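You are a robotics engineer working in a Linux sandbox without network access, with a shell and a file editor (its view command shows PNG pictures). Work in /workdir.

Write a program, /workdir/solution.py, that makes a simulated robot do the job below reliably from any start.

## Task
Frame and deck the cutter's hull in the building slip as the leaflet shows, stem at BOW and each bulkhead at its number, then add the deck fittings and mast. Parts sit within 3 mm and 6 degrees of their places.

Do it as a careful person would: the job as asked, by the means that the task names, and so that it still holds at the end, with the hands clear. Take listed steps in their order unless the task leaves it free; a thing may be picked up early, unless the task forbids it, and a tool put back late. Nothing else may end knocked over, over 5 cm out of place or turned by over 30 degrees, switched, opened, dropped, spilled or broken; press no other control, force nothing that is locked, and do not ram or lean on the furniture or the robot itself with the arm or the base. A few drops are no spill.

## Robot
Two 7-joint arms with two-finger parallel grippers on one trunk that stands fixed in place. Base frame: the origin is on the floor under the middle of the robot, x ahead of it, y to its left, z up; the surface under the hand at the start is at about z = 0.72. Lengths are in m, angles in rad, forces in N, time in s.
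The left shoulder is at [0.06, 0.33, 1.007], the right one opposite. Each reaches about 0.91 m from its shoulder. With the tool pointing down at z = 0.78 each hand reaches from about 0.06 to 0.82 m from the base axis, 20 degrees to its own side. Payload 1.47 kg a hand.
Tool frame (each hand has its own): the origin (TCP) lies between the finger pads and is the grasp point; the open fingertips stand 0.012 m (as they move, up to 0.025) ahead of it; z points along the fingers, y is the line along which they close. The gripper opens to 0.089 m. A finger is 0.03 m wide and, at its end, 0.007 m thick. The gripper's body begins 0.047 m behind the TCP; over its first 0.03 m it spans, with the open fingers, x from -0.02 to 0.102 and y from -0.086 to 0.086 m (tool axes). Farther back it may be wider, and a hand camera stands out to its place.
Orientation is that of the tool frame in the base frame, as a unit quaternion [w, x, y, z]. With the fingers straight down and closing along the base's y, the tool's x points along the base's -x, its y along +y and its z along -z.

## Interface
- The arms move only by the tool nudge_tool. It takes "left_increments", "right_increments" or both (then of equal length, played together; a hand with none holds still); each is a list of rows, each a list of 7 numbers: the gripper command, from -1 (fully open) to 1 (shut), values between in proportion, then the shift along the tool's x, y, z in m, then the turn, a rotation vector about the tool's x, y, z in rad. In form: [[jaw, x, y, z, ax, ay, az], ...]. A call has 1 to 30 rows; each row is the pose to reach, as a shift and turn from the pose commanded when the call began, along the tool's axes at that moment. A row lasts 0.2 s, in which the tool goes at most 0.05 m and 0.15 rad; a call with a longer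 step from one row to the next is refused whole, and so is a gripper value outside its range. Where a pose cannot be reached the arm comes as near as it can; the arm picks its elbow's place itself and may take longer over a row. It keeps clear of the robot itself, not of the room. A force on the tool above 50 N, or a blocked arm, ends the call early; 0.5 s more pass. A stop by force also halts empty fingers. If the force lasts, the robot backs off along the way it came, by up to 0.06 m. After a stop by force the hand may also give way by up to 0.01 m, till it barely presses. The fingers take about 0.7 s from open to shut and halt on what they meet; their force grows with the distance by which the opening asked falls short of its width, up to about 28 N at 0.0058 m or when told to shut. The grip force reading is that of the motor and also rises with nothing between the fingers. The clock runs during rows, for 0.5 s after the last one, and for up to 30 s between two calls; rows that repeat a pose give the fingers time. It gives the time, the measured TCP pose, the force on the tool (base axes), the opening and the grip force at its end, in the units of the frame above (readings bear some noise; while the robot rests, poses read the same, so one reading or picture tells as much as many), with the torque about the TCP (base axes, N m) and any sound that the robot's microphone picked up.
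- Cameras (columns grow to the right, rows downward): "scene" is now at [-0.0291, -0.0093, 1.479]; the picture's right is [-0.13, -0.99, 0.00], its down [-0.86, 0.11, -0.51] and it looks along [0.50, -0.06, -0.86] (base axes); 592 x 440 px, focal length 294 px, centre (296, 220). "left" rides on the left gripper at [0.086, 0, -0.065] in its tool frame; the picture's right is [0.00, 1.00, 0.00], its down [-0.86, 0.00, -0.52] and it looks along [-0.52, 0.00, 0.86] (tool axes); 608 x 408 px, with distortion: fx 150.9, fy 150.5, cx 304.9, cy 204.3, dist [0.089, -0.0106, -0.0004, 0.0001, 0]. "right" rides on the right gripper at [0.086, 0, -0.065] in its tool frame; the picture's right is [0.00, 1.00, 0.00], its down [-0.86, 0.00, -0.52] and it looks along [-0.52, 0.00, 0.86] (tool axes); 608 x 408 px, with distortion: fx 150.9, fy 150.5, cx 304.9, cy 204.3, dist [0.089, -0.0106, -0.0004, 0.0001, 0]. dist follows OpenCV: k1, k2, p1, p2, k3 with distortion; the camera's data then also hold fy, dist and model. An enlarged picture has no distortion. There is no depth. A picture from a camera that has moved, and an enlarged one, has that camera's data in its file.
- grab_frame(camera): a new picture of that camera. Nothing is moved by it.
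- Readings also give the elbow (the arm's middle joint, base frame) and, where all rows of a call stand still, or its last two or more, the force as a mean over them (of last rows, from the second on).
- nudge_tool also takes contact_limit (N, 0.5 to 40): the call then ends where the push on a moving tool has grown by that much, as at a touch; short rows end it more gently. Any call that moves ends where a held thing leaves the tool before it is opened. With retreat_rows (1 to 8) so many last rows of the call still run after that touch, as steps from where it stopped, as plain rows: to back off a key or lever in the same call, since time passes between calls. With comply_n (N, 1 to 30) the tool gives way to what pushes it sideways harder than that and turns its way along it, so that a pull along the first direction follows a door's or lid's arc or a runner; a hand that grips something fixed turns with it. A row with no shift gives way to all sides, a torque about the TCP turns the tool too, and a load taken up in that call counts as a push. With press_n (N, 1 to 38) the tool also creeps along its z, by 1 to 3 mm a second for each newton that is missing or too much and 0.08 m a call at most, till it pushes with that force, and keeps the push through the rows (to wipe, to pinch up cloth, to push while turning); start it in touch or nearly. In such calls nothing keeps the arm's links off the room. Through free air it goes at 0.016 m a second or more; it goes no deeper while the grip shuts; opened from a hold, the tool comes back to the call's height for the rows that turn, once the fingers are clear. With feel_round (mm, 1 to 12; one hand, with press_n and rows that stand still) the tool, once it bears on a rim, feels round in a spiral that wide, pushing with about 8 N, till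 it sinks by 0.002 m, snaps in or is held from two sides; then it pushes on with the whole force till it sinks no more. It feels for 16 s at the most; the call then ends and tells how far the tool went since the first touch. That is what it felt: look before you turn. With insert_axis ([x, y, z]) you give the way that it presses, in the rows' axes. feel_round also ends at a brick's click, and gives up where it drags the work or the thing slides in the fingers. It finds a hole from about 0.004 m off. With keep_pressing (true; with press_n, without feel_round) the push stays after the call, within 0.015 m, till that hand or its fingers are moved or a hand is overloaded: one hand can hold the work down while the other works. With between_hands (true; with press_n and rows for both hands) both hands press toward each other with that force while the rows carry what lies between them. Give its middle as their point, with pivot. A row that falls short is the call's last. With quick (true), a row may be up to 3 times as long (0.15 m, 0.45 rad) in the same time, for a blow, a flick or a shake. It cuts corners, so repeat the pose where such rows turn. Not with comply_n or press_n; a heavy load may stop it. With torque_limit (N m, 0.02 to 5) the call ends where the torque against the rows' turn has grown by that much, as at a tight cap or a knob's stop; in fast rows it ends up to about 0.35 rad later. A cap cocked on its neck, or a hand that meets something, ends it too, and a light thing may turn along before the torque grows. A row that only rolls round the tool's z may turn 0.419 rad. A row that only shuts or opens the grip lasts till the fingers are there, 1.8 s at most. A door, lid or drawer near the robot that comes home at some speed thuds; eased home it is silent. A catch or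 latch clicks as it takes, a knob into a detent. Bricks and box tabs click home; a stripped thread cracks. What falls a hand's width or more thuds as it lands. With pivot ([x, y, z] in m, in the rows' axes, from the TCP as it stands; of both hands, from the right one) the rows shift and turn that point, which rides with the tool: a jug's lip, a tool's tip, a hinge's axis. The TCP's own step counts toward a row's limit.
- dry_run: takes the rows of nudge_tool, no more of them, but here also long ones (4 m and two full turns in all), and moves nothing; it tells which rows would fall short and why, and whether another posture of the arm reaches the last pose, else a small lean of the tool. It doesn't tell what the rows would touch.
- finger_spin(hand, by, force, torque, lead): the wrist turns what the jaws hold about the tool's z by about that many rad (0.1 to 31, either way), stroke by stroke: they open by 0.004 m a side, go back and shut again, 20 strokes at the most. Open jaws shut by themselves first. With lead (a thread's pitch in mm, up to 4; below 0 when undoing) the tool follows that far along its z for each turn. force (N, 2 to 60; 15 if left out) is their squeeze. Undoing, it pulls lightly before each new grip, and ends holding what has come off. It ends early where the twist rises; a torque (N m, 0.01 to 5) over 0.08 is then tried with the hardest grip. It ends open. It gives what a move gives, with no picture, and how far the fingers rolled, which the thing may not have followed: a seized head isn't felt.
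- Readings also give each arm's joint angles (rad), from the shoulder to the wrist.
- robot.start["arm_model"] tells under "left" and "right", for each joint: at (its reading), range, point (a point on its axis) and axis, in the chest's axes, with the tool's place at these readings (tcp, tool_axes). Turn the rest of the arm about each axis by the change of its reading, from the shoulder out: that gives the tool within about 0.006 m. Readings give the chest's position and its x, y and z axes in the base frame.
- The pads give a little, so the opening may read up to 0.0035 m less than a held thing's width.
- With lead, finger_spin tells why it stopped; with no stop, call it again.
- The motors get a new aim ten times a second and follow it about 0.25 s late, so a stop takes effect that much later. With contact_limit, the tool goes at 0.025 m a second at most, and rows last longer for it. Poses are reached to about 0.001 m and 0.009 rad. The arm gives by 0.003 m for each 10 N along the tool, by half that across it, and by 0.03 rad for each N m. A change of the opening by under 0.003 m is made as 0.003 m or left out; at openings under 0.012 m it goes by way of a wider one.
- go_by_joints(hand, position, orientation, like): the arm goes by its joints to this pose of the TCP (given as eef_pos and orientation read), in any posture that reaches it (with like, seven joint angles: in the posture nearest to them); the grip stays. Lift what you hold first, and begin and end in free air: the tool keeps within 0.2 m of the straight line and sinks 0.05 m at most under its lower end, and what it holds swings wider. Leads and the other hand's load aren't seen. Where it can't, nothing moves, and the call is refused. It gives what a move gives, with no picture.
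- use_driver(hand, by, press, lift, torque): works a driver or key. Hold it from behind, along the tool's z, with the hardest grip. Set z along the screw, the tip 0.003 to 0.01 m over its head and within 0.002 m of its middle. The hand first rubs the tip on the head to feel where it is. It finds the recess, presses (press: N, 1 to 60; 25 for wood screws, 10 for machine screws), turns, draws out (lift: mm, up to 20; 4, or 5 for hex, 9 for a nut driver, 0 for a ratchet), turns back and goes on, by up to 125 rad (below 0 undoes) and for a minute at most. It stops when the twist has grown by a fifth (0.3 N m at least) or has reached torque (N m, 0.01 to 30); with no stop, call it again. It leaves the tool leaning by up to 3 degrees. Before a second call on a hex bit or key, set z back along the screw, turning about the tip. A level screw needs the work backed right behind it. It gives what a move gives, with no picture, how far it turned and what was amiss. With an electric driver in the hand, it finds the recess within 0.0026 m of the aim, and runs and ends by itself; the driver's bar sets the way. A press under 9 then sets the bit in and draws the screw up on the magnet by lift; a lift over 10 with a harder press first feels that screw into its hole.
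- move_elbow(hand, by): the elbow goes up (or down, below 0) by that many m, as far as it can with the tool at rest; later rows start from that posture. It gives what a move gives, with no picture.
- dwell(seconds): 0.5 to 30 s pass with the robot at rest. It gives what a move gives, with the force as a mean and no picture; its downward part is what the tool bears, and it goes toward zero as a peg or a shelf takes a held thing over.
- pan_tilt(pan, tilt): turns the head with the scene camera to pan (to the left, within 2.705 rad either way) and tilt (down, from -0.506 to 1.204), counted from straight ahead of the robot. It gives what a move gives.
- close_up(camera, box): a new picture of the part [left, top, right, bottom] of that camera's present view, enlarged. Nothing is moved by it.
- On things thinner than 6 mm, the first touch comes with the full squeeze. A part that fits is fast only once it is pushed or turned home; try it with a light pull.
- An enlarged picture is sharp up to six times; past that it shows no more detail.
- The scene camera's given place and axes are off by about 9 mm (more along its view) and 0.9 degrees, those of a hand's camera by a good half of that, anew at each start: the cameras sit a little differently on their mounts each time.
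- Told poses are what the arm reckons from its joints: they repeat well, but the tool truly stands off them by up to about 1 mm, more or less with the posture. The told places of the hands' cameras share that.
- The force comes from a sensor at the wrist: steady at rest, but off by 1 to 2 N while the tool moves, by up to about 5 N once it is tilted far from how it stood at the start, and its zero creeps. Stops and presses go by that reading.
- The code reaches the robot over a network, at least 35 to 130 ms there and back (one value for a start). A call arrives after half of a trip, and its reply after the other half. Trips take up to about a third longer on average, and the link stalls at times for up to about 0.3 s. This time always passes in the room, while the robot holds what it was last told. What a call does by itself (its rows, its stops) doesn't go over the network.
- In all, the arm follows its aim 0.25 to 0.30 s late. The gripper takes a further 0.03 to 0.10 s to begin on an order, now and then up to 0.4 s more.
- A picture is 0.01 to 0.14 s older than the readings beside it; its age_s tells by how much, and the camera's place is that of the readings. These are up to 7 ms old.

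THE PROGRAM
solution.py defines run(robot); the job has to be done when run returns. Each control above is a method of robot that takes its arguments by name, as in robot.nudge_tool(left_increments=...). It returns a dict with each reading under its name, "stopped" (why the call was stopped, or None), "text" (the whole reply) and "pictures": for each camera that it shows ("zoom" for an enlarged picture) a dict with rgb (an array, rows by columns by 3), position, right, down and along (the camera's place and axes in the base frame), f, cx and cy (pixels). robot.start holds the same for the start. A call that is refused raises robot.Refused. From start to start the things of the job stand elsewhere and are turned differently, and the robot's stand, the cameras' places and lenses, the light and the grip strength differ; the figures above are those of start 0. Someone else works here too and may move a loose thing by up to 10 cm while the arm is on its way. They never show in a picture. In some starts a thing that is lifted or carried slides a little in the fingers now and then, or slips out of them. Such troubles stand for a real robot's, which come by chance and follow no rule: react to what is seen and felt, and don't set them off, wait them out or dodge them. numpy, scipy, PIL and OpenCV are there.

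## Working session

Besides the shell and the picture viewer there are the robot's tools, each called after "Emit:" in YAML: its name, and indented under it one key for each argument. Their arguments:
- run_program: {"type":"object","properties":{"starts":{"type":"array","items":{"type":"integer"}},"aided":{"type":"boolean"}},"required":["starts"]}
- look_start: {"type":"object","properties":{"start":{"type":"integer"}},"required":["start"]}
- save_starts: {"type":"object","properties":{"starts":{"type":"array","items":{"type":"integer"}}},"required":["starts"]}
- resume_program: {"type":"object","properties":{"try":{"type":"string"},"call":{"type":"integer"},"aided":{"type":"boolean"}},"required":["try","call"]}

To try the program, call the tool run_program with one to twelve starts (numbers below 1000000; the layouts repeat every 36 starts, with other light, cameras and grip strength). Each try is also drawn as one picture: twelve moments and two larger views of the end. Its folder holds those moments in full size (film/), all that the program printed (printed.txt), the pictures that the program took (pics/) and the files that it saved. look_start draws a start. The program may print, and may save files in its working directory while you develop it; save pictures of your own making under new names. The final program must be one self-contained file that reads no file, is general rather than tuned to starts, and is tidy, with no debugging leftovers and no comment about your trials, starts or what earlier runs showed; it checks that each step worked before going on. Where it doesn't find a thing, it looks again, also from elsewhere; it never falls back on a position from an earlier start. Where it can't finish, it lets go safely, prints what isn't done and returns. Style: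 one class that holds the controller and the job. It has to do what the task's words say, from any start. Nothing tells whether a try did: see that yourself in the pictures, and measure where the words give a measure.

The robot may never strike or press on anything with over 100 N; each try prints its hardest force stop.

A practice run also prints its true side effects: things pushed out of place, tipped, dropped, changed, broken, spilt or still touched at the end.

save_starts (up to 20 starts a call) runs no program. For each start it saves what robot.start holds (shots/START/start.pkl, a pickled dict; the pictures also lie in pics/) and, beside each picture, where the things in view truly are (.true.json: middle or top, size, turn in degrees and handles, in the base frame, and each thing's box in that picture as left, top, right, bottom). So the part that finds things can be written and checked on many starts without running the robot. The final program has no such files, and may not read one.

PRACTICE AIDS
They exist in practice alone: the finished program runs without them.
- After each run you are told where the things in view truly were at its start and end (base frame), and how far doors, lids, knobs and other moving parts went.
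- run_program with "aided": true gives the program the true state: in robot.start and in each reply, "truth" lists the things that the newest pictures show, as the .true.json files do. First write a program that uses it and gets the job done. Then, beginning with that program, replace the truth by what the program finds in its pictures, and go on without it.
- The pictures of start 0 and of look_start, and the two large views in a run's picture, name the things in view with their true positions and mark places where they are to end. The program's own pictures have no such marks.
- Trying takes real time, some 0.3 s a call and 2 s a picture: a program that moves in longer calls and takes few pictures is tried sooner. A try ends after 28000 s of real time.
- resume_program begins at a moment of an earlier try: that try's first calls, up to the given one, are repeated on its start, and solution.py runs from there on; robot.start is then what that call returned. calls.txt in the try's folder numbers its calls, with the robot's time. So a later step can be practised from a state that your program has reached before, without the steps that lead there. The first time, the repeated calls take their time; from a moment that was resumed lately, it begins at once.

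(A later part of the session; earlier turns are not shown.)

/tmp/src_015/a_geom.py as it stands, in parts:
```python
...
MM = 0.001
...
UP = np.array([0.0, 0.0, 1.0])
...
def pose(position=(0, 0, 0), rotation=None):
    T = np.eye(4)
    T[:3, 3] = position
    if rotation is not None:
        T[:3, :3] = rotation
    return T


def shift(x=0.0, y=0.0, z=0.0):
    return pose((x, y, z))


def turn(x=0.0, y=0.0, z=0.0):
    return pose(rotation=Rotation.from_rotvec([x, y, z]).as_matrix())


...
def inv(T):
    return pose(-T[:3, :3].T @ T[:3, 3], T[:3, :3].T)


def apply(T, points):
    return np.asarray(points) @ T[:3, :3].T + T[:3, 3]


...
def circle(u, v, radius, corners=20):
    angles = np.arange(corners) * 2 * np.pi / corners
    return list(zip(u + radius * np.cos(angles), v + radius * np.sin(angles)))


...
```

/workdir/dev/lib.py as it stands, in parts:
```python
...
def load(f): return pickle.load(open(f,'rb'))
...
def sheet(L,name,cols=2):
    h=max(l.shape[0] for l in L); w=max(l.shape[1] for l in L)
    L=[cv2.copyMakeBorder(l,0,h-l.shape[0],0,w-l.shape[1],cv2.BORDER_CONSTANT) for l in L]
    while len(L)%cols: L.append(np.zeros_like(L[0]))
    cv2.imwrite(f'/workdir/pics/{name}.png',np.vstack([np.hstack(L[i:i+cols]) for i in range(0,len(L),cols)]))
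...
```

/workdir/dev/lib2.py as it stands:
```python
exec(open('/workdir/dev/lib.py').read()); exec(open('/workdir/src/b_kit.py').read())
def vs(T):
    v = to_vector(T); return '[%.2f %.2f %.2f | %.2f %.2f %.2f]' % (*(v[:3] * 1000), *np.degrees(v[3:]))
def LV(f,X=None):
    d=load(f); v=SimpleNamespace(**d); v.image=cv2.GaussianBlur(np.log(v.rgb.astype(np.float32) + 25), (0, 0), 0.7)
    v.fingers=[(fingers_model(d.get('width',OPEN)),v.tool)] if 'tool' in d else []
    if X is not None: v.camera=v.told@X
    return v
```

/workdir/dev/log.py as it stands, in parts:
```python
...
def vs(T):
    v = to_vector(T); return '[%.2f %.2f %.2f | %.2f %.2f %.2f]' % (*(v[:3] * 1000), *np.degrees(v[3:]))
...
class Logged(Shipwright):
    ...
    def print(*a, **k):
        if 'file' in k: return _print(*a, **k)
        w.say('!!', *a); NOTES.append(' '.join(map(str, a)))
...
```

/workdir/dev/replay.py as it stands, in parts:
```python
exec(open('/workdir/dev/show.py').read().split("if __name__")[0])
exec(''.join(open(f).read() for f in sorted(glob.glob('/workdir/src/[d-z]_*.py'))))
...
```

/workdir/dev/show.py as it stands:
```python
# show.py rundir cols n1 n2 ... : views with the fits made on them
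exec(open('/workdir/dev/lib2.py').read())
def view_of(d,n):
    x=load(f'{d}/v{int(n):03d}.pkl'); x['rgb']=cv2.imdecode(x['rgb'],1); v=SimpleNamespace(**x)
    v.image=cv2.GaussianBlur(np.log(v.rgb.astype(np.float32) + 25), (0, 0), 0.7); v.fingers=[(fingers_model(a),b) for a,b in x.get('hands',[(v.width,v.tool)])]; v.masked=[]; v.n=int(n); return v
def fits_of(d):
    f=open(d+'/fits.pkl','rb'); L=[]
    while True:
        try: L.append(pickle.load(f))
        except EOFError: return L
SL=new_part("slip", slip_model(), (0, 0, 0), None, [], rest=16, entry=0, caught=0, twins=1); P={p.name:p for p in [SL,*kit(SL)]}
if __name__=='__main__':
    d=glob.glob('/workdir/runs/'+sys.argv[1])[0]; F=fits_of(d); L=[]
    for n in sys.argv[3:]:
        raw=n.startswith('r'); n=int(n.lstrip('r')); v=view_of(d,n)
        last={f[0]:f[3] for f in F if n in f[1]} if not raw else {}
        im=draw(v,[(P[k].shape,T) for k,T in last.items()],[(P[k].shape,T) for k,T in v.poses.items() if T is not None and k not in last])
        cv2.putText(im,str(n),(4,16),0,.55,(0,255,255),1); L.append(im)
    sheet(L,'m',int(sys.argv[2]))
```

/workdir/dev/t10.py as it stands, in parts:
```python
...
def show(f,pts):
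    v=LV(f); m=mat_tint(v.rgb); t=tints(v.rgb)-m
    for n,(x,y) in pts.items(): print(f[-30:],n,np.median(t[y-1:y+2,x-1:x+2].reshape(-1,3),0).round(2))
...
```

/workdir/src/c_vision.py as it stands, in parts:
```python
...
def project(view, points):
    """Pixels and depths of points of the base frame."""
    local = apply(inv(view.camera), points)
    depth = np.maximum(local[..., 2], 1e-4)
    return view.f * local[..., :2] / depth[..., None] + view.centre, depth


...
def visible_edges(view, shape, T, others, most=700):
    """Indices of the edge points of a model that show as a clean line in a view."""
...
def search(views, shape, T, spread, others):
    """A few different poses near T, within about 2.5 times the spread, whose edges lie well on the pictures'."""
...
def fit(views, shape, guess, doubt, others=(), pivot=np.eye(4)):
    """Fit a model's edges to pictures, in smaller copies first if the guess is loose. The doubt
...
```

```bash
cd /workdir; cat runs/016_start8/log.txt | cut -c1-330 | grep -v STOP
```

```text
   4 1044.9 PLAN transom left hold [-0.00 -26.00 10.63 | 127.28 127.28 0.00] final True leans 1 0 cpu 0.6
   5 1049.0    SHORT left [-0.08 -0.52 -11.86 | -0.04 0.16 -0.12] [538.87 94.89 844.44 | 153.65 -93.77 -0.00] [-1.988, -0.454, 2.367, 1.925, 0.4, 0.918, -0.911] []
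  13 1061.7    fit transom v[1, 2] d [0.02 0.24 -0.30 | 0.35 0.69 -0.24] sh 0.83/0.80 n 218 sd 0.02 0.03 0.06 0.07 0.05 0.05
  16 1066.9    creep left 0.38 F [ 0.3 -0.6 -0.3] w 16.3
  18 1071.3    creep left 0.22 F [ 0.2 -0.4 -0.6] w 5.3
  24 1079.5    fit keel v[3] d [-0.98 0.58 0.05 | -0.13 -0.17 -0.00] sh 0.84/0.87 n 175 sd 0.22 0.28 0.31 0.23 0.18 0.07
  25 1079.5    fit keel v[4] d [0.53 -0.91 -0.19 | 0.09 0.01 -0.03] sh 0.83/0.85 n 159 sd 0.95 0.27 1.06 0.16 0.16 0.05
  25 1079.5    fit transom v[3, 4] d [-0.47 -0.94 0.27 | 0.08 -0.60 0.00] sh 0.96/0.87 n 167 sd 0.04 0.05 0.06 0.09 0.16 0.10
  25 1079.5    fit transom v[3, 4] d [-0.47 -0.95 0.27 | 0.08 -0.59 0.00] sh 0.96/0.87 n 167 sd 0.04 0.05 0.06 0.09 0.16 0.10
  28 1082.2    fit keel v[5] d [-1.19 0.72 -0.45 | 0.18 -0.04 -0.02] sh 0.95/0.95 n 149 sd 0.15 0.28 0.34 0.26 0.13 0.06
  29 1082.2    fit keel v[6] d [0.40 -0.74 -0.17 | -0.07 -0.07 0.00] sh 0.83/0.84 n 167 sd 0.94 0.24 1.06 0.15 0.16 0.05
  29 1082.2    fit transom v[5, 6] d [-0.00 -0.18 0.02 | 0.08 -0.10 -0.06] sh 0.86/0.71 n 165 sd 0.04 0.06 0.07 0.11 0.15 0.11
  29 1082.2    fit transom v[5, 6] d [-0.00 -0.18 0.02 | 0.08 -0.10 -0.07] sh 0.85/0.71 n 165 sd 0.04 0.06 0.07 0.11 0.15 0.11
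  33 1086.8 hover pos [ 0.3   0.08 59.97] F [ 0.5  0.4 -0.2] M [-0.08  0.08  0.01] stop False
  34 1090.4 at31 pos [ 0.5   0.68 30.87] F [ 0.3  0.3 -0.1] M [-0.06  0.05  0.01] stop False
  38 1094.3 x 0.0 {} start pos [ 0.2  -0.12 30.27] F [ 2.8  0.2 -0.8] M [-0.05 -0.07 -0.07] stop False
  39 1096.1    peck pos [ 0.4   0.48 28.67] F [1.5 0.4 0.3] M [-0.06  0.   -0.03] stop True
  40 1097.7    peck pos [ 0.4   0.08 28.17] F [ 1.5  0.1 -0.3] M [-0.05  0.02 -0.02] stop True
  41 1099.1    peck pos [ 0.3   0.58 28.07] F [ 1.5  0.1 -0.3] M [-0.05 -0.02 -0.02] stop True
  46 1103.9 x 0.5 {} start pos [ 1.   -0.02 29.27] F [ 0.2 -0.   0. ] M [-0.01  0.03  0.  ] stop False
  47 1106.9    peck pos [ 0.5   0.18 18.37] F [0.5 0.5 0. ] M [-0.08  0.    0.  ] stop False
  51 1111.4 x 1.0 {} start pos [ 0.8   0.38 30.27] F [0.  0.3 0. ] M [-0.06  0.    0.01] stop False
  52 1113.4    peck pos [ 1.    0.58 27.27] F [ 0.1  0.2 -0.2] M [-0.05  0.03  0.  ] stop True
  53 1116.1    peck pos [ 1.2   0.08 18.37] F [ 0.1  0.3 -0.2] M [-0.06  0.01  0.  ] stop False
  58 1121.6 x 1.5 {} start pos [ 1.8  -0.12 29.37] F [ 0.6  0.4 -0.2] M [-0.07  0.09  0.  ] stop False
  59 1124.6    peck pos [ 1.5   0.38 18.07] F [ 0.5 -0.  -0.2] M [-0.01  0.07  0.  ] stop False
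  64 1130.2 x -0.5 {} start pos [-0.2  -0.02 30.37] F [4.9 0.2 0.1] M [-0.05 -0.14 -0.11] stop False
  65 1131.8    peck pos [-0.2   0.28 28.57] F [3.2 0.4 0.2] M [-0.05 -0.04 -0.06] stop True
  66 1133.3    peck pos [ 0.2   0.28 28.37] F [ 3.5  0.4 -0.4] M [-0.03 -0.04 -0.07] stop True
  67 1134.9    peck pos [ 0.2   0.88 28.37] F [ 2.9  0.1 -0.1] M [-0.05 -0.08 -0.06] stop True
  72 1139.7 x -1.0 {} start pos [-0.7   0.28 30.77] F [ 5.5  0.3 -0.9] M [-0.08 -0.13 -0.12] stop False
  73 1141.1    peck pos [-0.7   0.58 30.07] F [ 3.8 -0.  -1. ] M [-0.05 -0.06 -0.08] stop True
  74 1142.8    peck pos [-0.9   0.08 29.17] F [ 5.2  0.5 -1. ] M [-0.07 -0.15 -0.12] stop True
  75 1144.5    peck pos [-0.7   0.68 29.17] F [ 5.1  0.8 -0.8] M [-0.09 -0.18 -0.11] stop True
  79 1148.2 x 0.0 {'comply_n': 1} start pos [-0.6   0.18 29.77] F [ 4.6  0.4 -0.8] M [-0.04 -0.14 -0.11] stop False
  80 1149.8    peck pos [-0.7   0.78 28.67] F [2.  0.1 0.5] M [-0.05  0.   -0.04] stop True
  81 1151.1    peck pos [-0.4   0.98 27.97] F [ 0.8 -0.   0.5] M [-0.06  0.   -0.02] stop True
  82 1152.3    peck pos [-0.2   1.08 27.97] F [0.4 0.1 0.9] M [-0.05  0.02 -0.01] stop True
  85 1155.0 x 0.5 {'comply_n': 1} start pos [ 0.5   0.08 29.97] F [-0.1  0.5  0.2] M [-0.1   0.03  0.01] stop False
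  86 1158.0    peck pos [ 0.6  -0.02 17.67] F [ 0.4  0.2 -0.1] M [-0.06  0.07  0.  ] stop False
  91 1163.6 x 1.0 {'comply_n': 1} start pos [ 0.8  -0.72 29.67] F [ 0.4  0.1 -0.5] M [-0.05  0.06  0.  ] stop False
  92 1166.6    peck pos [ 1.1   0.78 18.67] F [ 0.1 -0.1  0.2] M [-0.08  0.06  0.  ] stop False
  97 1172.2 x 1.5 {'comply_n': 1} start pos [ 1.3   0.38 29.97] F [-0.6  0.4 -0.5] M [-0.09  0.1   0.01] stop False
  98 1173.8    peck pos [ 1.2   0.08 27.77] F [-0.1  0.1  0.4] M [-0.06  0.    0.  ] stop True
  99 1175.1    peck pos [ 1.2   0.38 27.67] F [0.  0.1 0.4] M [-0.06  0.03  0.  ] stop True
 100 1176.4    peck pos [ 1.3   0.48 27.57] F [-0.  -0.1  0.3] M [-0.06  0.01  0.  ] stop True
 103 1179.1 x -0.5 {'comply_n': 1} start pos [-0.2  -0.02 29.77] F [1.7 0.5 0.3] M [-0.07  0.01 -0.03] stop False
 104 1180.7    peck pos [-0.2  -0.12 27.37] F [0.7 0.2 0.7] M [-0.05  0.02 -0.01] stop True
 105 1181.9    peck pos [-0.4  -0.12 26.97] F [0.2 0.2 0.2] M [-0.06  0.04  0.01] stop True
 106 1184.3    peck pos [-0.1   0.28 18.37] F [-0.1  0.3  0.1] M [-0.07  0.    0.  ] stop False
 110 1188.9 x -1.0 {'comply_n': 1} start pos [-0.5   0.18 30.57] F [ 3.1  0.2 -0.7] M [-0.08 -0.09 -0.07] stop False
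 111 1190.3    peck pos [-0.6   0.18 28.57] F [ 1.5  0.1 -0.1] M [-0.04 -0.02 -0.02] stop True
 112 1191.6    peck pos [-0.5   0.18 27.77] F [ 0.6 -0.1  0.6] M [-0.01  0.    0.  ] stop True
 113 1192.8    peck pos [-0.4   0.08 27.67] F [ 0.4 -0.2  0.8] M [-0.04  0.02  0.01] stop True
 114 1193.7 time: 1193.7
left_eef_pos: [0.475, 0.0297, 0.8549]
left_orientation: [-0.005, 1.0, -0.001, 0.004]
left_contact_force: [0.1, -0.2, 0.1]
left_wrist_torque: [0.07, 0.09, 0.01]
left_gripper_width: 0.0048
left_finger_force: 26.6
left_joint angles: [0.672, 0.278, -0.042, 2.032, -0.002, 0.833, 0.632]
left_elbow: [0.1639, 0.2509, 1.275]
right_eef_pos: [0.4727, -0.1613, 1.0391]
right_orientation: [-0.152, 0.691, -0.69, -0.151]
right_contact_force: [-1.7, 0.5, -0.1]
right_wrist_torque: [-0.03, -0.23, -0.14]
right_gripper_width: 0.0888
right_finger_force: 0.1
right_joint angles: [-1.983, 0.328, 2.283, 2.129, 0.185, 1.1, 1.806]
right_elbow: [0.0721, -0.4021, 1.2949]
left joints allow a turn about the tool's z of: [3.84, -3.142]
chest position: [-0.0, 0.0, 1.007]
chest axes: [[1.0, 0.0, 0.0], [0.0, 1.0, 0.0], [0.0, 0.0, 1.0]]
head pan, tilt: [-0.279, 0.988]
 116 1195.9    fit keel v[7] d [-1.85 1.02 -0.11 | -0.39 -0.10 -0.09] sh 0.94/0.93 n 151 sd 0.15 0.27 0.35 0.25 0.14 0.06
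 117 1195.9    fit keel v[8] d [0.37 -0.64 -0.36 | 0.12 -0.02 0.00] sh 0.83/0.84 n 168 sd 0.87 0.26 1.01 0.16 0.16 0.05
 117 1195.9    fit transom v[7, 8] d [-0.03 0.38 -0.06 | -0.36 -0.25 -0.06] sh 0.90/0.86 n 165 sd 0.03 0.05 0.07 0.10 0.15 0.10
 117 1195.9    fit transom v[7, 8] d [-0.03 0.40 -0.06 | -0.38 -0.26 -0.05] sh 0.91/0.89 n 165 sd 0.03 0.05 0.07 0.10 0.15 0.10
```

```bash
cd /workdir && cat > dev/crop.py <<'E'
# crop.py run part x,y,z half n1 n2.. : enlarged crops round a point of a part
exec(open('/workdir/dev/show.py').read().split("if __name__")[0])
d=glob.glob('/workdir/runs/'+sys.argv[1])[0]; F=fits_of(d); name=sys.argv[2]; pt=np.array(eval(sys.argv[3]))*MM; half=float(sys.argv[4])*MM; L=[]
for n in sys.argv[5:]:
    v=view_of(d,n); T=([f[3] for f in F if int(n) in f[1] and f[0]==name] or [v.poses[name]])[-1]
    (u,w),dep=project(v,apply(T,pt)); r=half*v.f/dep; k=200/r
    M=np.array([[k,0,200-k*u],[0,k,200-k*w]]); im=cv2.warpAffine(v.rgb[...,::-1],M,(400,400),flags=cv2.INTER_CUBIC)
    idx=visible_edges(v,P[name].shape,T,[],5000)
    for a,b in project(v,apply(T,P[name].shape.points[idx]))[0]*k+M[:,2]: cv2.circle(im,(int(a*16),int(b*16)),14,(0,255,0),-1,cv2.LINE_AA,4)
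    cv2.putText(im,str(n),(4,16),0,.55,(0,255,255),1); L.append(im)
sheet(L,'m',3)
E
OMP_NUM_THREADS=1 python3 dev/crop.py 015_start8 keel "-170,0,65" 25 43 45 46 124 125 126
```

```text
(no output)
```

View /workdir/pics/m.png

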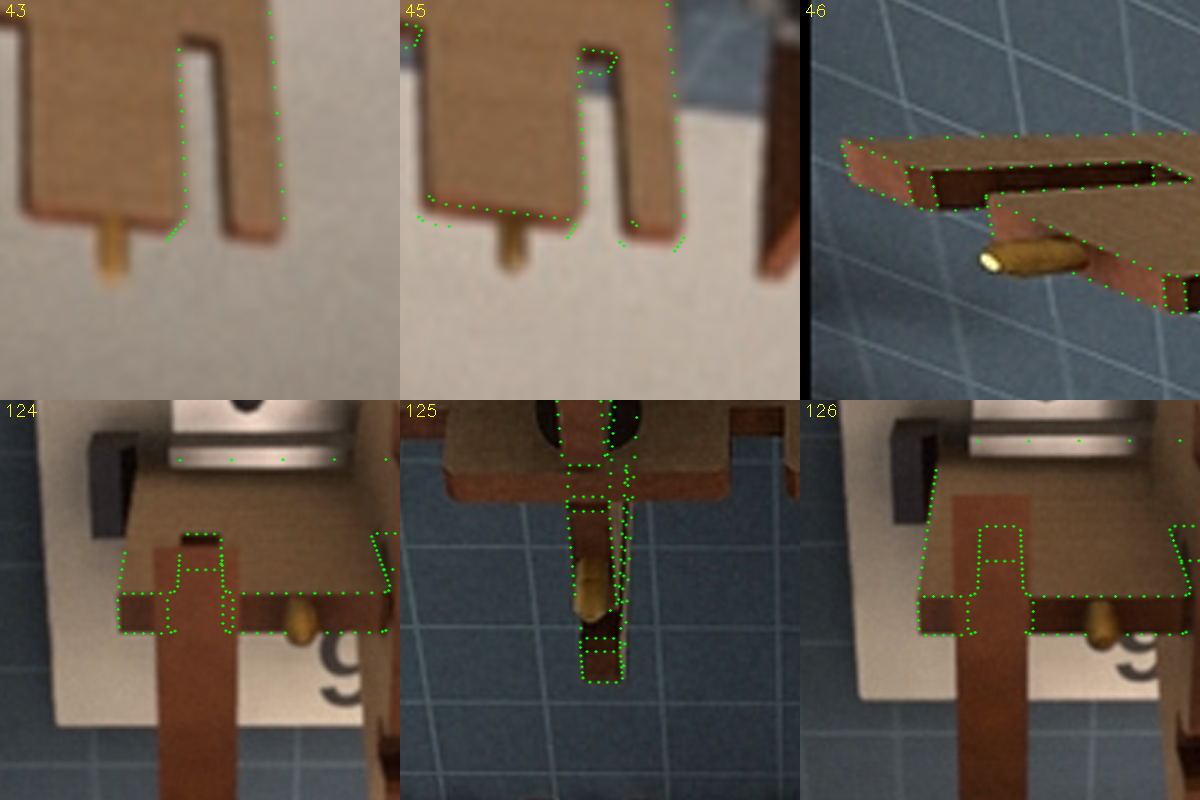

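```bash
cd /workdir && cat > dev/first.py <<'E'
import re,sys,glob
for d in sys.argv[1:]:
    print('==',d); L=open(glob.glob('/workdir/runs/'+d)[0]+'/log.txt').read().split('\n'); st=0
    for l in L:
        if 'PLAN' in l: head=re.search(r'PLAN (.*) hold \[(.*?)\|',l); name=head[1]; st=1; base=[]
        elif st==1 and 'creep' in l: st=2
        elif st==2 and 'fit' in l:
            m=re.search(r'fit (.*) v(\[.*?\]) d (\[.*?\])',l)
            if name.startswith(m[1]): print('%-24s'%name,'%-20s'%head[2],'%-42s'%m[3],*['%-42s'%b for b in base]); st=0
            else: base.append(m[3])
E
python3 dev/first.py 015_start0 015_start8 015_start29 015_start15
```

```text
== 015_start0
keel right               10.00 -0.00 66.63    [0.03 -0.08 -0.22 | 0.10 -0.01 0.12]       [0.39 0.55 -0.62 | 0.87 -0.01 0.29]        [-0.30 -0.79 -0.04 | -0.17 0.15 -0.18]    
bulkhead 1 right         -0.00 -26.00 4.63    [-0.06 0.03 0.06 | -0.06 0.40 0.27]        [0.05 0.71 0.07 | 0.22 0.00 0.25]          [0.24 -0.37 -1.74 | -0.13 -0.05 -0.27]    
bulkhead 2 left          -0.00 -26.00 4.63    [-0.24 -0.37 0.25 | -0.04 0.06 0.26]       [0.26 0.10 -0.30 | 0.05 -0.01 -0.04]       [0.02 0.40 -1.03 | -0.02 -0.10 0.24]      
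bulkhead 3 left          -0.00 26.00 4.63     [-0.23 -0.90 0.45 | -0.25 -0.03 0.02]      [0.24 0.15 -0.09 | -0.04 0.07 -0.03]       [-0.17 0.79 -1.11 | 0.00 -0.06 0.16]      
bulkhead 4 left          -0.00 26.00 4.63     [-0.27 -0.47 0.26 | 0.00 -0.28 0.04]       [0.12 0.11 -0.20 | -0.21 0.08 -0.02]       [-0.06 0.65 -1.30 | 0.11 -0.14 0.19]      
bulkhead 5 left          -0.00 26.00 4.63     [-0.32 -0.72 0.17 | 0.05 -0.27 -0.03]      [0.34 -0.05 -0.24 | -0.13 0.03 0.00]       [0.44 1.14 -0.96 | 0.01 -0.15 0.16]       
bulkhead 6 left          -0.00 26.00 4.63     [-0.35 -0.54 0.31 | 0.06 -0.20 -0.04]      [0.11 -0.25 -0.14 | -0.05 0.03 0.00]       [0.64 1.29 -0.69 | 0.09 -0.13 0.14]       
bulkhead 7 left          -0.00 26.00 4.63     [-0.32 -0.89 0.76 | 0.00 0.40 -0.22]       [-0.12 -0.17 -0.16 | 0.10 0.02 0.04]       [0.29 1.49 -0.95 | -0.04 -0.08 0.19]      
bulkhead 8 left          -0.00 26.00 4.63     [-0.34 -0.46 0.73 | -0.10 -0.07 -0.14]     [0.17 -0.20 -0.12 | 0.08 -0.01 0.09]       [0.62 1.29 -0.97 | 0.06 -0.07 0.14]       
bulkhead 9 left          -0.00 26.00 4.63     [-0.31 -1.41 -0.88 | 2.68 0.10 -0.37]      [0.26 -0.14 -0.46 | 0.13 -0.02 0.08]       [0.36 1.27 -0.90 | -0.03 -0.10 0.11]      
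transom left             -0.00 26.00 10.63    [-0.37 -0.70 -2.51 | 4.59 -0.03 -0.27]     [0.13 -0.31 -0.39 | -0.02 0.11 -0.02]      [0.34 1.28 -1.03 | -0.03 -0.13 0.23]      
port stringer left       29.30 0.00 18.69     [-0.54 0.31 1.50 | 1.31 -0.04 -0.12]       [0.39 0.26 1.26 | -0.15 0.12 0.24]         [-0.36 0.42 -0.98 | -0.05 -0.14 0.05]     
== 015_start8
keel right               10.00 -0.00 66.63    [-0.20 -0.34 1.67 | -0.14 0.19 -0.01]      [0.53 -0.47 0.12 | 0.60 0.01 -0.05]        [-0.36 0.88 -1.18 | -0.08 -0.06 0.07]     
bulkhead 1 right         -0.00 26.00 4.63     [-0.07 -0.48 0.91 | 3.17 0.07 0.43]        [0.28 -0.40 0.14 | -0.20 -0.02 0.06]       [-0.19 0.13 -0.88 | -0.03 -0.06 -0.03]    
bulkhead 2 right         -0.00 -29.27 4.20    [-0.25 -0.48 2.03 | 0.05 0.15 -0.12]       [-0.07 -0.24 0.26 | -0.24 -0.06 -0.01]     [-0.42 0.05 -1.13 | -0.18 0.03 -0.04]     
bulkhead 3 right         -0.00 26.00 4.63     [-0.18 0.44 2.19 | -0.11 0.41 -0.01]       [-0.08 -0.05 0.18 | -0.20 -0.02 0.01]      [-0.23 0.25 -0.91 | 0.12 0.05 -0.04]      
bulkhead 4 right         -0.00 -26.00 4.63    [-0.21 -0.12 2.12 | 0.11 0.33 0.01]        [-0.10 -0.08 0.10 | -0.15 -0.00 0.02]      [-0.51 0.27 -0.74 | -0.04 -0.00 -0.02]    
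bulkhead 5 left          -0.00 -26.00 4.63    [-0.33 -1.66 -1.09 | -2.60 -0.09 0.03]     [-0.62 0.37 -0.23 | 0.02 -0.09 0.03]       [1.26 -0.48 0.13 | 0.07 0.04 -0.07]       
bulkhead 6 left          -0.00 26.00 4.63     [-0.23 -2.16 0.67 | -0.09 -0.13 0.12]      [-1.08 0.47 -0.20 | -0.13 -0.08 0.04]      [1.19 -0.74 0.29 | 0.08 0.02 -0.02]       
bulkhead 7 left          -0.00 26.00 4.63     [-0.32 -2.73 0.68 | 0.09 0.21 0.03]        [-1.15 0.54 -0.20 | -0.07 -0.10 0.04]      [0.99 -1.03 -0.01 | -0.29 0.15 0.03]      
bulkhead 8 left          -0.00 26.00 4.63     [-0.24 -2.45 0.40 | -0.02 0.02 0.10]       [-1.22 0.33 -0.55 | -0.20 -0.02 -0.02]     [0.47 -0.87 -0.04 | 0.02 -0.04 -0.02]     
bulkhead 9 left          -0.00 26.00 4.63     [-0.31 -2.12 0.65 | -0.00 -0.32 0.51]      [-1.07 0.58 -0.20 | -0.07 -0.02 0.01]      [0.72 -0.78 -0.40 | -0.07 -0.03 0.01]     
transom left             -0.00 -26.00 10.63   [-0.47 -1.44 0.76 | 0.34 -0.48 -0.00]      [-0.92 0.21 0.04 | -0.37 -0.17 0.08]       [0.96 -0.76 -0.09 | 0.07 0.05 -0.09]      
port stringer left       29.30 0.00 18.69     [-0.86 0.33 0.18 | 1.35 -0.45 0.02]        [-1.31 0.07 -0.47 | -0.54 -0.17 0.09]      [1.10 -1.05 -0.14 | 0.02 0.04 -0.06]      
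== 015_start29
keel right               10.00 -0.00 66.63    [0.22 -0.01 -0.05 | -0.15 0.10 0.00]       [-0.12 -0.64 0.75 | 0.06 0.07 -0.16]       [-0.46 0.78 -1.70 | 0.05 -0.07 0.16]      
bulkhead 1 right         -0.00 26.00 4.63     [-0.03 0.33 0.01 | -0.22 0.15 0.03]        [-0.81 -0.02 0.70 | 0.11 0.01 -0.14]       [0.47 0.13 -0.53 | -0.04 0.07 0.12]       
bulkhead 2 right         -0.00 -26.00 4.63    [0.04 0.02 -0.05 | 0.15 0.01 -0.08]        [-0.73 -0.06 0.87 | 0.25 -0.02 -0.16]      [0.29 0.09 -1.27 | -0.02 0.08 0.19]       
bulkhead 3 right         -0.00 26.00 4.63     [0.05 -0.38 0.06 | 0.16 0.31 -0.03]        [-0.30 0.00 0.68 | 0.14 0.06 -0.16]        [0.12 0.02 -0.54 | 0.06 0.04 0.16]        
bulkhead 4 right         -0.00 26.00 4.63     [-0.00 -0.46 -0.38 | 0.07 0.10 -0.02]      [-0.69 -0.20 0.53 | 0.14 0.08 -0.22]       [-0.04 -0.19 -0.41 | -0.06 0.01 0.20]     
bulkhead 5 right         -0.00 -26.00 4.63    [0.13 -0.05 0.36 | -0.06 0.39 0.04]        [-0.48 -0.54 0.56 | 0.25 0.03 -0.18]       [0.14 0.41 -1.10 | 0.02 0.04 0.11]        
bulkhead 6 right         -0.00 26.00 4.63     [0.04 -0.27 -0.23 | -0.09 0.16 -0.02]      [-0.19 -0.50 0.69 | 0.16 -0.01 -0.21]      [-0.36 0.40 -0.58 | 0.04 0.12 0.16]       
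bulkhead 7 right         -0.00 26.00 4.63     [0.06 -0.06 -0.05 | 0.01 0.13 -0.01]       [-0.67 -0.50 0.63 | 0.09 -0.06 -0.17]      [0.16 0.37 -0.45 | 0.07 0.08 0.15]        
bulkhead 8 right         -0.00 26.00 4.63     [0.05 0.13 -0.31 | 0.10 0.13 0.03]         [-0.69 -0.71 0.38 | 0.26 -0.04 -0.18]      [0.39 0.23 -0.44 | 0.01 0.04 0.14]        
bulkhead 9 right         -0.00 26.00 4.63     [-0.01 -0.46 0.03 | 0.32 0.07 0.15]        [-0.19 -1.14 0.31 | 0.14 -0.02 -0.17]      [0.15 0.73 -0.56 | -0.07 0.08 0.18]       
transom right            -0.00 -26.00 10.63   [0.00 -0.55 0.23 | 0.13 -0.69 -0.10]       [-0.11 -1.19 0.65 | -0.05 -0.07 -0.23]     [-0.68 -0.13 0.44 | -0.08 -0.10 0.15]     
port stringer right      29.30 -0.00 18.69    [0.05 0.19 -0.23 | 1.21 0.15 0.09]         [-0.75 -0.21 0.60 | 0.23 -0.11 -0.12]      [0.35 0.25 -1.04 | -0.06 0.01 0.02]       
== 015_start15
keel right               10.00 -0.00 66.63    [0.10 -0.16 -0.16 | 0.15 -0.02 -0.03]      [-0.23 0.37 0.15 | 1.21 0.04 0.18]         [0.52 -0.17 -1.37 | -0.26 0.02 -0.16]     
bulkhead 1 right         -0.00 -29.27 4.20    [-0.29 -0.53 -0.79 | -0.20 0.29 -0.03]     [-0.65 0.16 0.32 | -0.33 -0.10 0.21]       [0.66 0.43 -1.11 | -0.07 0.20 -0.19]      
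bulkhead 2 left          -0.00 -26.00 4.63    [-0.11 1.32 -0.02 | -0.85 -0.19 0.04]      [0.02 -0.14 -0.23 | -0.29 0.08 0.08]       [-0.48 0.56 0.41 | -0.21 -0.09 0.21]      Traceback (most recent call last):
  File "/workdir/dev/first.py", line 9, in <module>
    if name.startswith(m[1]): print('%-24s'%name,'%-20s'%head[2],'%-42s'%m[3],*['%-42s'%b for b in base]); st=0
                       ~^^^
TypeError: 'NoneType' object is not subscriptable
```

```bash
cd /workdir && cat > dev/t22.py <<'E'
exec(open('/workdir/dev/replay.py').read())
# residual camera pose errors of all views against true static things
for run in sys.argv[1:]:
    d=glob.glob('/workdir/runs/'+run)[0]; st=load(sorted(glob.glob(d+'/state*.pkl'))[0]); S=st['parts']['slip']['pose']
    o=np.round((S[:2,3]-(.45,-.0918))/.05)*.05; T0=shift(.45+o[0],-.0918+o[1],.745)@turn(z=-np.pi/2)
    print(run, {h:vs(c) for h,c in st['correction'].items()})
    for n in range(3,17):
        v=view_of(d,n); v.camera=v.told@st['correction'][v.hand]
        f=fit([v],P['slip'].shape,T0,(2,2,2,.5,.5,.5))
        e=inv(v.camera)@T0@inv(f.pose)@v.camera
        c=inv(v.camera)[:3,:3]@(f.pose-T0)[:3,3]*1000
        print(n,v.hand,'dist %.3f'%np.linalg.norm((v.camera-T0)[:3,3]),'f %.0f'%v.f,'obj err',vs(inv(T0)@f.pose),'in cam',np.round(c,2),'sh %.2f'%f.share)
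E
OMP_NUM_THREADS=1 python3 dev/t22.py 015_start8 015_start29
```

```text
015_start8 {'left': '[-0.04 7.40 -1.29 | 0.25 -0.06 0.11]', 'right': '[0.82 3.12 -14.39 | 0.61 -0.13 -0.23]'}
3 right dist 0.290 f 258 obj err [-0.16 -0.68 -0.11 | -0.12 -0.05 0.12] in cam [0.6  0.34 0.14] sh 0.97
4 right dist 0.196 f 227 obj err [-0.21 -0.50 -0.13 | 0.05 0.12 0.19] in cam [0.42 0.23 0.28] sh 0.94
5 right dist 0.257 f 299 obj err [-0.23 -0.47 0.04 | -0.26 0.07 0.15] in cam [-0.04  0.43  0.3 ] sh 0.90
6 right dist 0.289 f 390 obj err [-0.62 -0.78 -0.26 | 0.03 -0.03 0.12] in cam [-0.88  0.43  0.31] sh 0.92
7 right dist 0.260 f 275 obj err [-0.28 -0.45 -0.27 | -0.45 -0.19 0.20] in cam [-0.52 -0.25  0.15] sh 0.90
8 right dist 0.198 f 227 obj err [-0.45 -0.24 -0.31 | -0.03 -0.06 0.11] in cam [ 0.03 -0.59  0.01] sh 0.92
9 right dist 0.292 f 273 obj err [-0.32 -0.72 -0.26 | 0.38 0.09 0.10] in cam [-0.44 -0.67  0.21] sh 0.95
10 left dist 0.291 f 337 obj err [-1.00 -0.37 0.13 | 0.29 0.12 0.10] in cam [ 1.03  0.29 -0.11] sh 0.87
11 left dist 0.197 f 241 obj err [-0.70 0.29 -0.17 | 0.17 0.01 0.07] in cam [0.4  0.47 0.47] sh 0.89
12 left dist 0.262 f 277 obj err [-0.56 0.00 0.61 | 0.53 -0.07 0.09] in cam [ 0.02  0.82 -0.12] sh 0.85
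13 left dist 0.290 f 294 obj err [-1.00 -0.18 -0.15 | -0.61 -0.07 0.14] in cam [-0.55  0.84  0.23] sh 0.91
14 left dist 0.262 f 292 obj err [-0.94 -0.05 0.21 | -0.54 -0.03 0.13] in cam [-0.93  0.18 -0.12] sh 0.83
15 left dist 0.197 f 230 obj err [-0.90 0.06 0.17 | -0.51 -0.08 0.13] in cam [-0.53 -0.54 -0.52] sh 0.91
16 left dist 0.291 f 289 obj err [-1.16 -0.29 -0.14 | -0.65 -0.01 0.16] in cam [-0.96 -0.72  0.08] sh 0.90
015_start29 {'left': '[3.70 -0.89 3.17 | 0.25 0.14 -0.39]', 'right': '[-0.17 2.97 10.63 | 0.35 -0.09 -0.22]'}
3 right dist 0.287 f 259 obj err [0.01 -0.80 -0.82 | -0.34 -0.01 -0.12] in cam [ 0.8  -0.03  0.82] sh 0.90
4 right dist 0.192 f 226 obj err [0.07 -0.61 -0.95 | -0.20 0.17 -0.16] in cam [ 0.61 -0.51  0.81] sh 0.90
5 right dist 0.259 f 296 obj err [-0.04 -0.71 -0.58 | -0.45 0.04 -0.11] in cam [0.38 0.1  0.83] sh 0.88
6 right dist 0.287 f 383 obj err [-0.08 -0.96 -1.14 | -0.49 0.01 -0.15] in cam [-0.27  0.82  1.22] sh 0.89
7 right dist 0.258 f 278 obj err [-0.16 -0.60 -0.87 | -0.66 -0.10 -0.10] in cam [-0.59 -0.4   0.79] sh 0.91
8 right dist 0.190 f 224 obj err [0.03 -0.60 -0.87 | 0.06 -0.06 -0.15] in cam [-0.57 -0.58  0.67] sh 0.92
9 right dist 0.287 f 260 obj err [-0.26 -0.91 -0.74 | 0.25 0.01 -0.11] in cam [-0.77 -0.6   0.69] sh 0.91
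10 left dist 0.297 f 367 obj err [0.07 0.02 -1.16 | 0.16 -0.09 -0.03] in cam [-0.07 -0.12  1.15] sh 0.88
11 left dist 0.195 f 243 obj err [0.11 0.26 -0.91 | 0.03 0.02 0.01] in cam [-0.23 -0.32  0.87] sh 0.89
12 left dist 0.249 f 298 obj err [0.20 -0.06 -0.88 | 0.34 0.11 0.04] in cam [ 0.04 -0.72  0.55] sh 0.87
13 left dist 0.287 f 282 obj err [-0.09 -0.06 -0.95 | -0.56 0.01 0.11] in cam [-0.01  0.02  0.96] sh 0.91
14 left dist 0.246 f 241 obj err [0.05 0.09 -0.65 | -0.33 0.01 0.06] in cam [ 0.04 -0.49  0.44] sh 0.90
15 left dist 0.194 f 232 obj err [0.11 0.16 -0.69 | -0.45 0.03 0.10] in cam [ 0.19 -0.39  0.57] sh 0.95
16 left dist 0.295 f 303 obj err [0.01 0.15 -1.04 | 0.07 0.07 0.11] in cam [ 0.11 -0.19  1.03] sh 0.85
```

```bash
cd /workdir && OMP_NUM_THREADS=1 python3 dev/show.py 015_start8 2 60 61 92 93
```

```text
(no output)
```

View /workdir/pics/m.png

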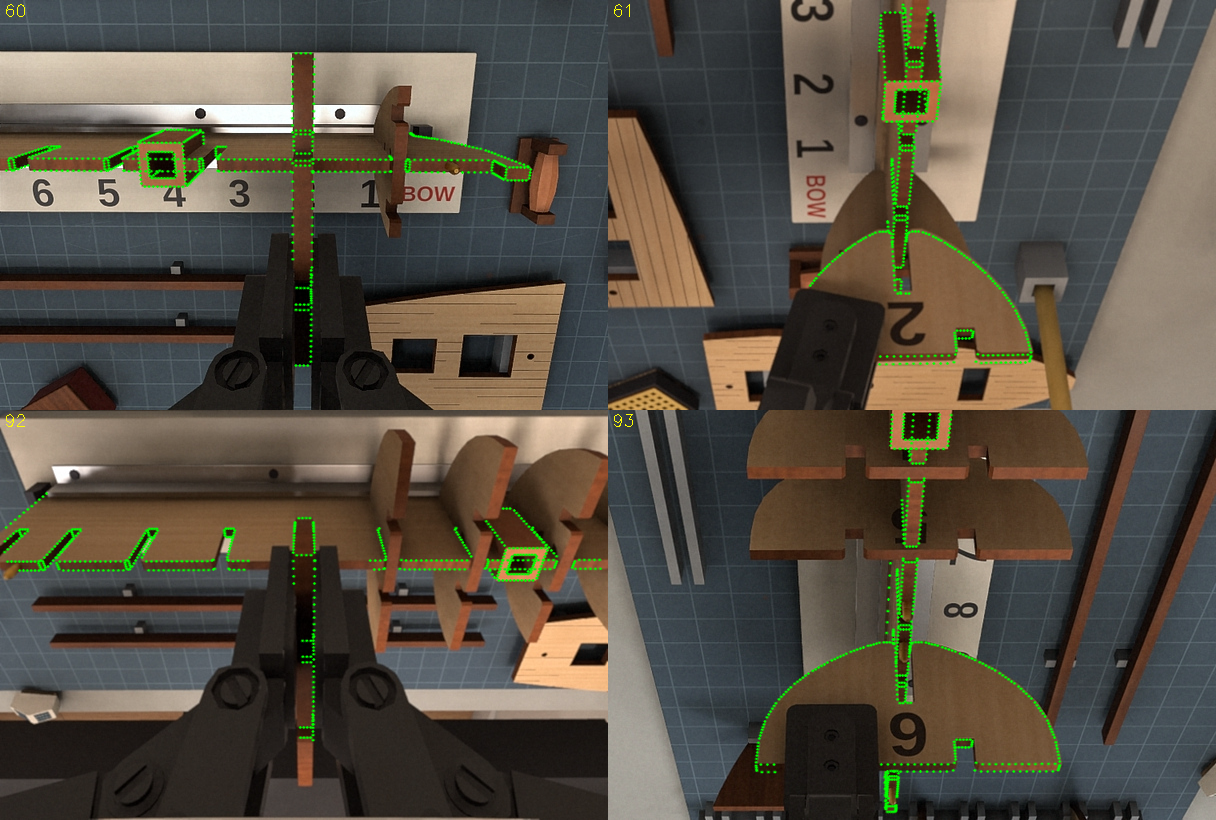

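```bash
cd /workdir && cat > dev/t23.py <<'E'
exec(open('/workdir/dev/replay.py').read())
d=glob.glob('/workdir/runs/'+sys.argv[1])[0]; F=fits_of(d); st=load(sorted(glob.glob(d+'/state*.pkl'))[0])
for n in map(int,sys.argv[2:]):
    name,ns,g,T,_,more=[f for f in F if f[1]==[n,n+1]][0]; base='slip' if name=='keel' else 'keel'
    V=[view_of(d,k) for k in ns]
    for v in V:
        oth=lambda x:[(P[k].shape,Tk) for k,Tk in v.poses.items() if Tk is not None and k!=x]
        for nm,G in ((base,v.poses[base]),(name,g)):
            f=fit([v],P[nm].shape,G,(2,2,2,.4,.4,.4),oth(nm))
            at=g[:3,3]-.07*UP if nm==base else g[:3,3]-.015*UP
            q=apply(f.pose@inv(G),at); c=inv(v.camera)[:3,:3]@(q-at)*1000
            print(v.n,v.hand,'%-11s'%nm,'dist %.3f'%np.linalg.norm(v.camera[:3,3]-at),vs(inv(G)@f.pose),'in cam',np.round(c,2),'sh %.2f n %d'%(f.share,f.count))
    print()
E
OMP_NUM_THREADS=1 python3 dev/t23.py 015_start8 42 58 90 98 124
```

```text
42 right slip        dist 0.231 [0.53 -0.33 0.15 | 0.16 -0.04 0.05] in cam [-0.32  0.54  0.14] sh 0.94 n 178
42 right keel        dist 0.180 [0.28 -0.07 1.32 | 0.06 -0.00 0.02] in cam [-0.06  0.9  -1.  ] sh 0.92 n 168
43 left slip        dist 0.396 [0.16 0.39 -1.05 | 0.30 -0.06 0.02] in cam [-0.24 -0.67  0.88] sh 0.86 n 440
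43 left keel        dist 0.361 [-0.64 0.79 0.48 | -0.27 0.11 -0.03] in cam [0.49 0.88 0.43] sh 0.91 n 492

58 right keel        dist 0.178 [-0.07 -0.22 0.27 | -0.22 -0.05 -0.01] in cam [-0.15  0.03 -0.39] sh 0.94 n 469
58 right bulkhead 2  dist 0.124 [-0.26 -0.41 1.94 | 0.11 0.00 -0.09] in cam [-0.27  0.9  -1.76] sh 0.87 n 121
59 left keel        dist 0.375 [-0.49 -0.29 -0.88 | -0.51 -0.00 -0.06] in cam [ 0.32 -1.    0.08] sh 0.88 n 329
59 left bulkhead 2  dist 0.344 [-0.08 -0.02 0.52 | -0.13 0.36 -0.36] in cam [-0.05  0.33 -0.44] sh 0.96 n 178

90 left keel        dist 0.179 [-1.07 0.54 -0.22 | -0.06 -0.08 0.04] in cam [-1.2  -0.66 -0.09] sh 0.88 n 599
90 left bulkhead 6  dist 0.139 [-0.22 -2.77 0.33 | -0.18 -0.24 0.16] in cam [-0.16  2.59  1.16] sh 0.91 n 103
91 right keel        dist 0.384 [0.55 0.26 0.46 | 0.35 -0.10 -0.00] in cam [ 0.27  0.11 -0.56] sh 0.87 n 289
91 right bulkhead 6  dist 0.353 [1.36 -3.09 1.08 | -0.03 0.10 -0.05] in cam [ 3.1   0.14 -1.71] sh 0.96 n 223

98 left keel        dist 0.179 [-1.15 0.59 -0.20 | -0.04 -0.11 0.05] in cam [-1.31 -0.67 -0.01] sh 0.87 n 501
98 left bulkhead 7  dist 0.139 [-0.38 -0.70 4.26 | -1.48 -0.63 0.09] in cam [-0.21  3.11 -3.12] sh 0.88 n 95
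99 right keel        dist 0.386 [-0.07 -0.67 -0.11 | -0.52 0.10 0.05] in cam [-0.03 -0.04 -0.07] sh 0.85 n 244
99 right bulkhead 7  dist 0.355 [0.16 -3.22 0.46 | 0.04 -0.06 -0.09] in cam [ 3.2   0.27 -0.42] sh 0.96 n 202

124 left keel        dist 0.160 [-1.04 0.25 0.02 | -0.33 -0.07 0.04] in cam [-1.15 -0.62 -0.13] sh 0.81 n 191
124 left transom     dist 0.110 [-0.50 -1.68 0.28 | -0.17 0.00 -0.08] in cam [-0.5   1.63  0.64] sh 0.92 n 36
125 right keel        dist 0.390 [0.35 -0.30 0.27 | -0.03 -0.13 -0.04] in cam [ 0.15 -0.2  -0.05] sh 0.91 n 171
125 right transom     dist 0.359 [0.66 -2.03 0.86 | 0.26 -0.43 0.20] in cam [ 1.95  0.28 -1.14] sh 0.96 n 129
```

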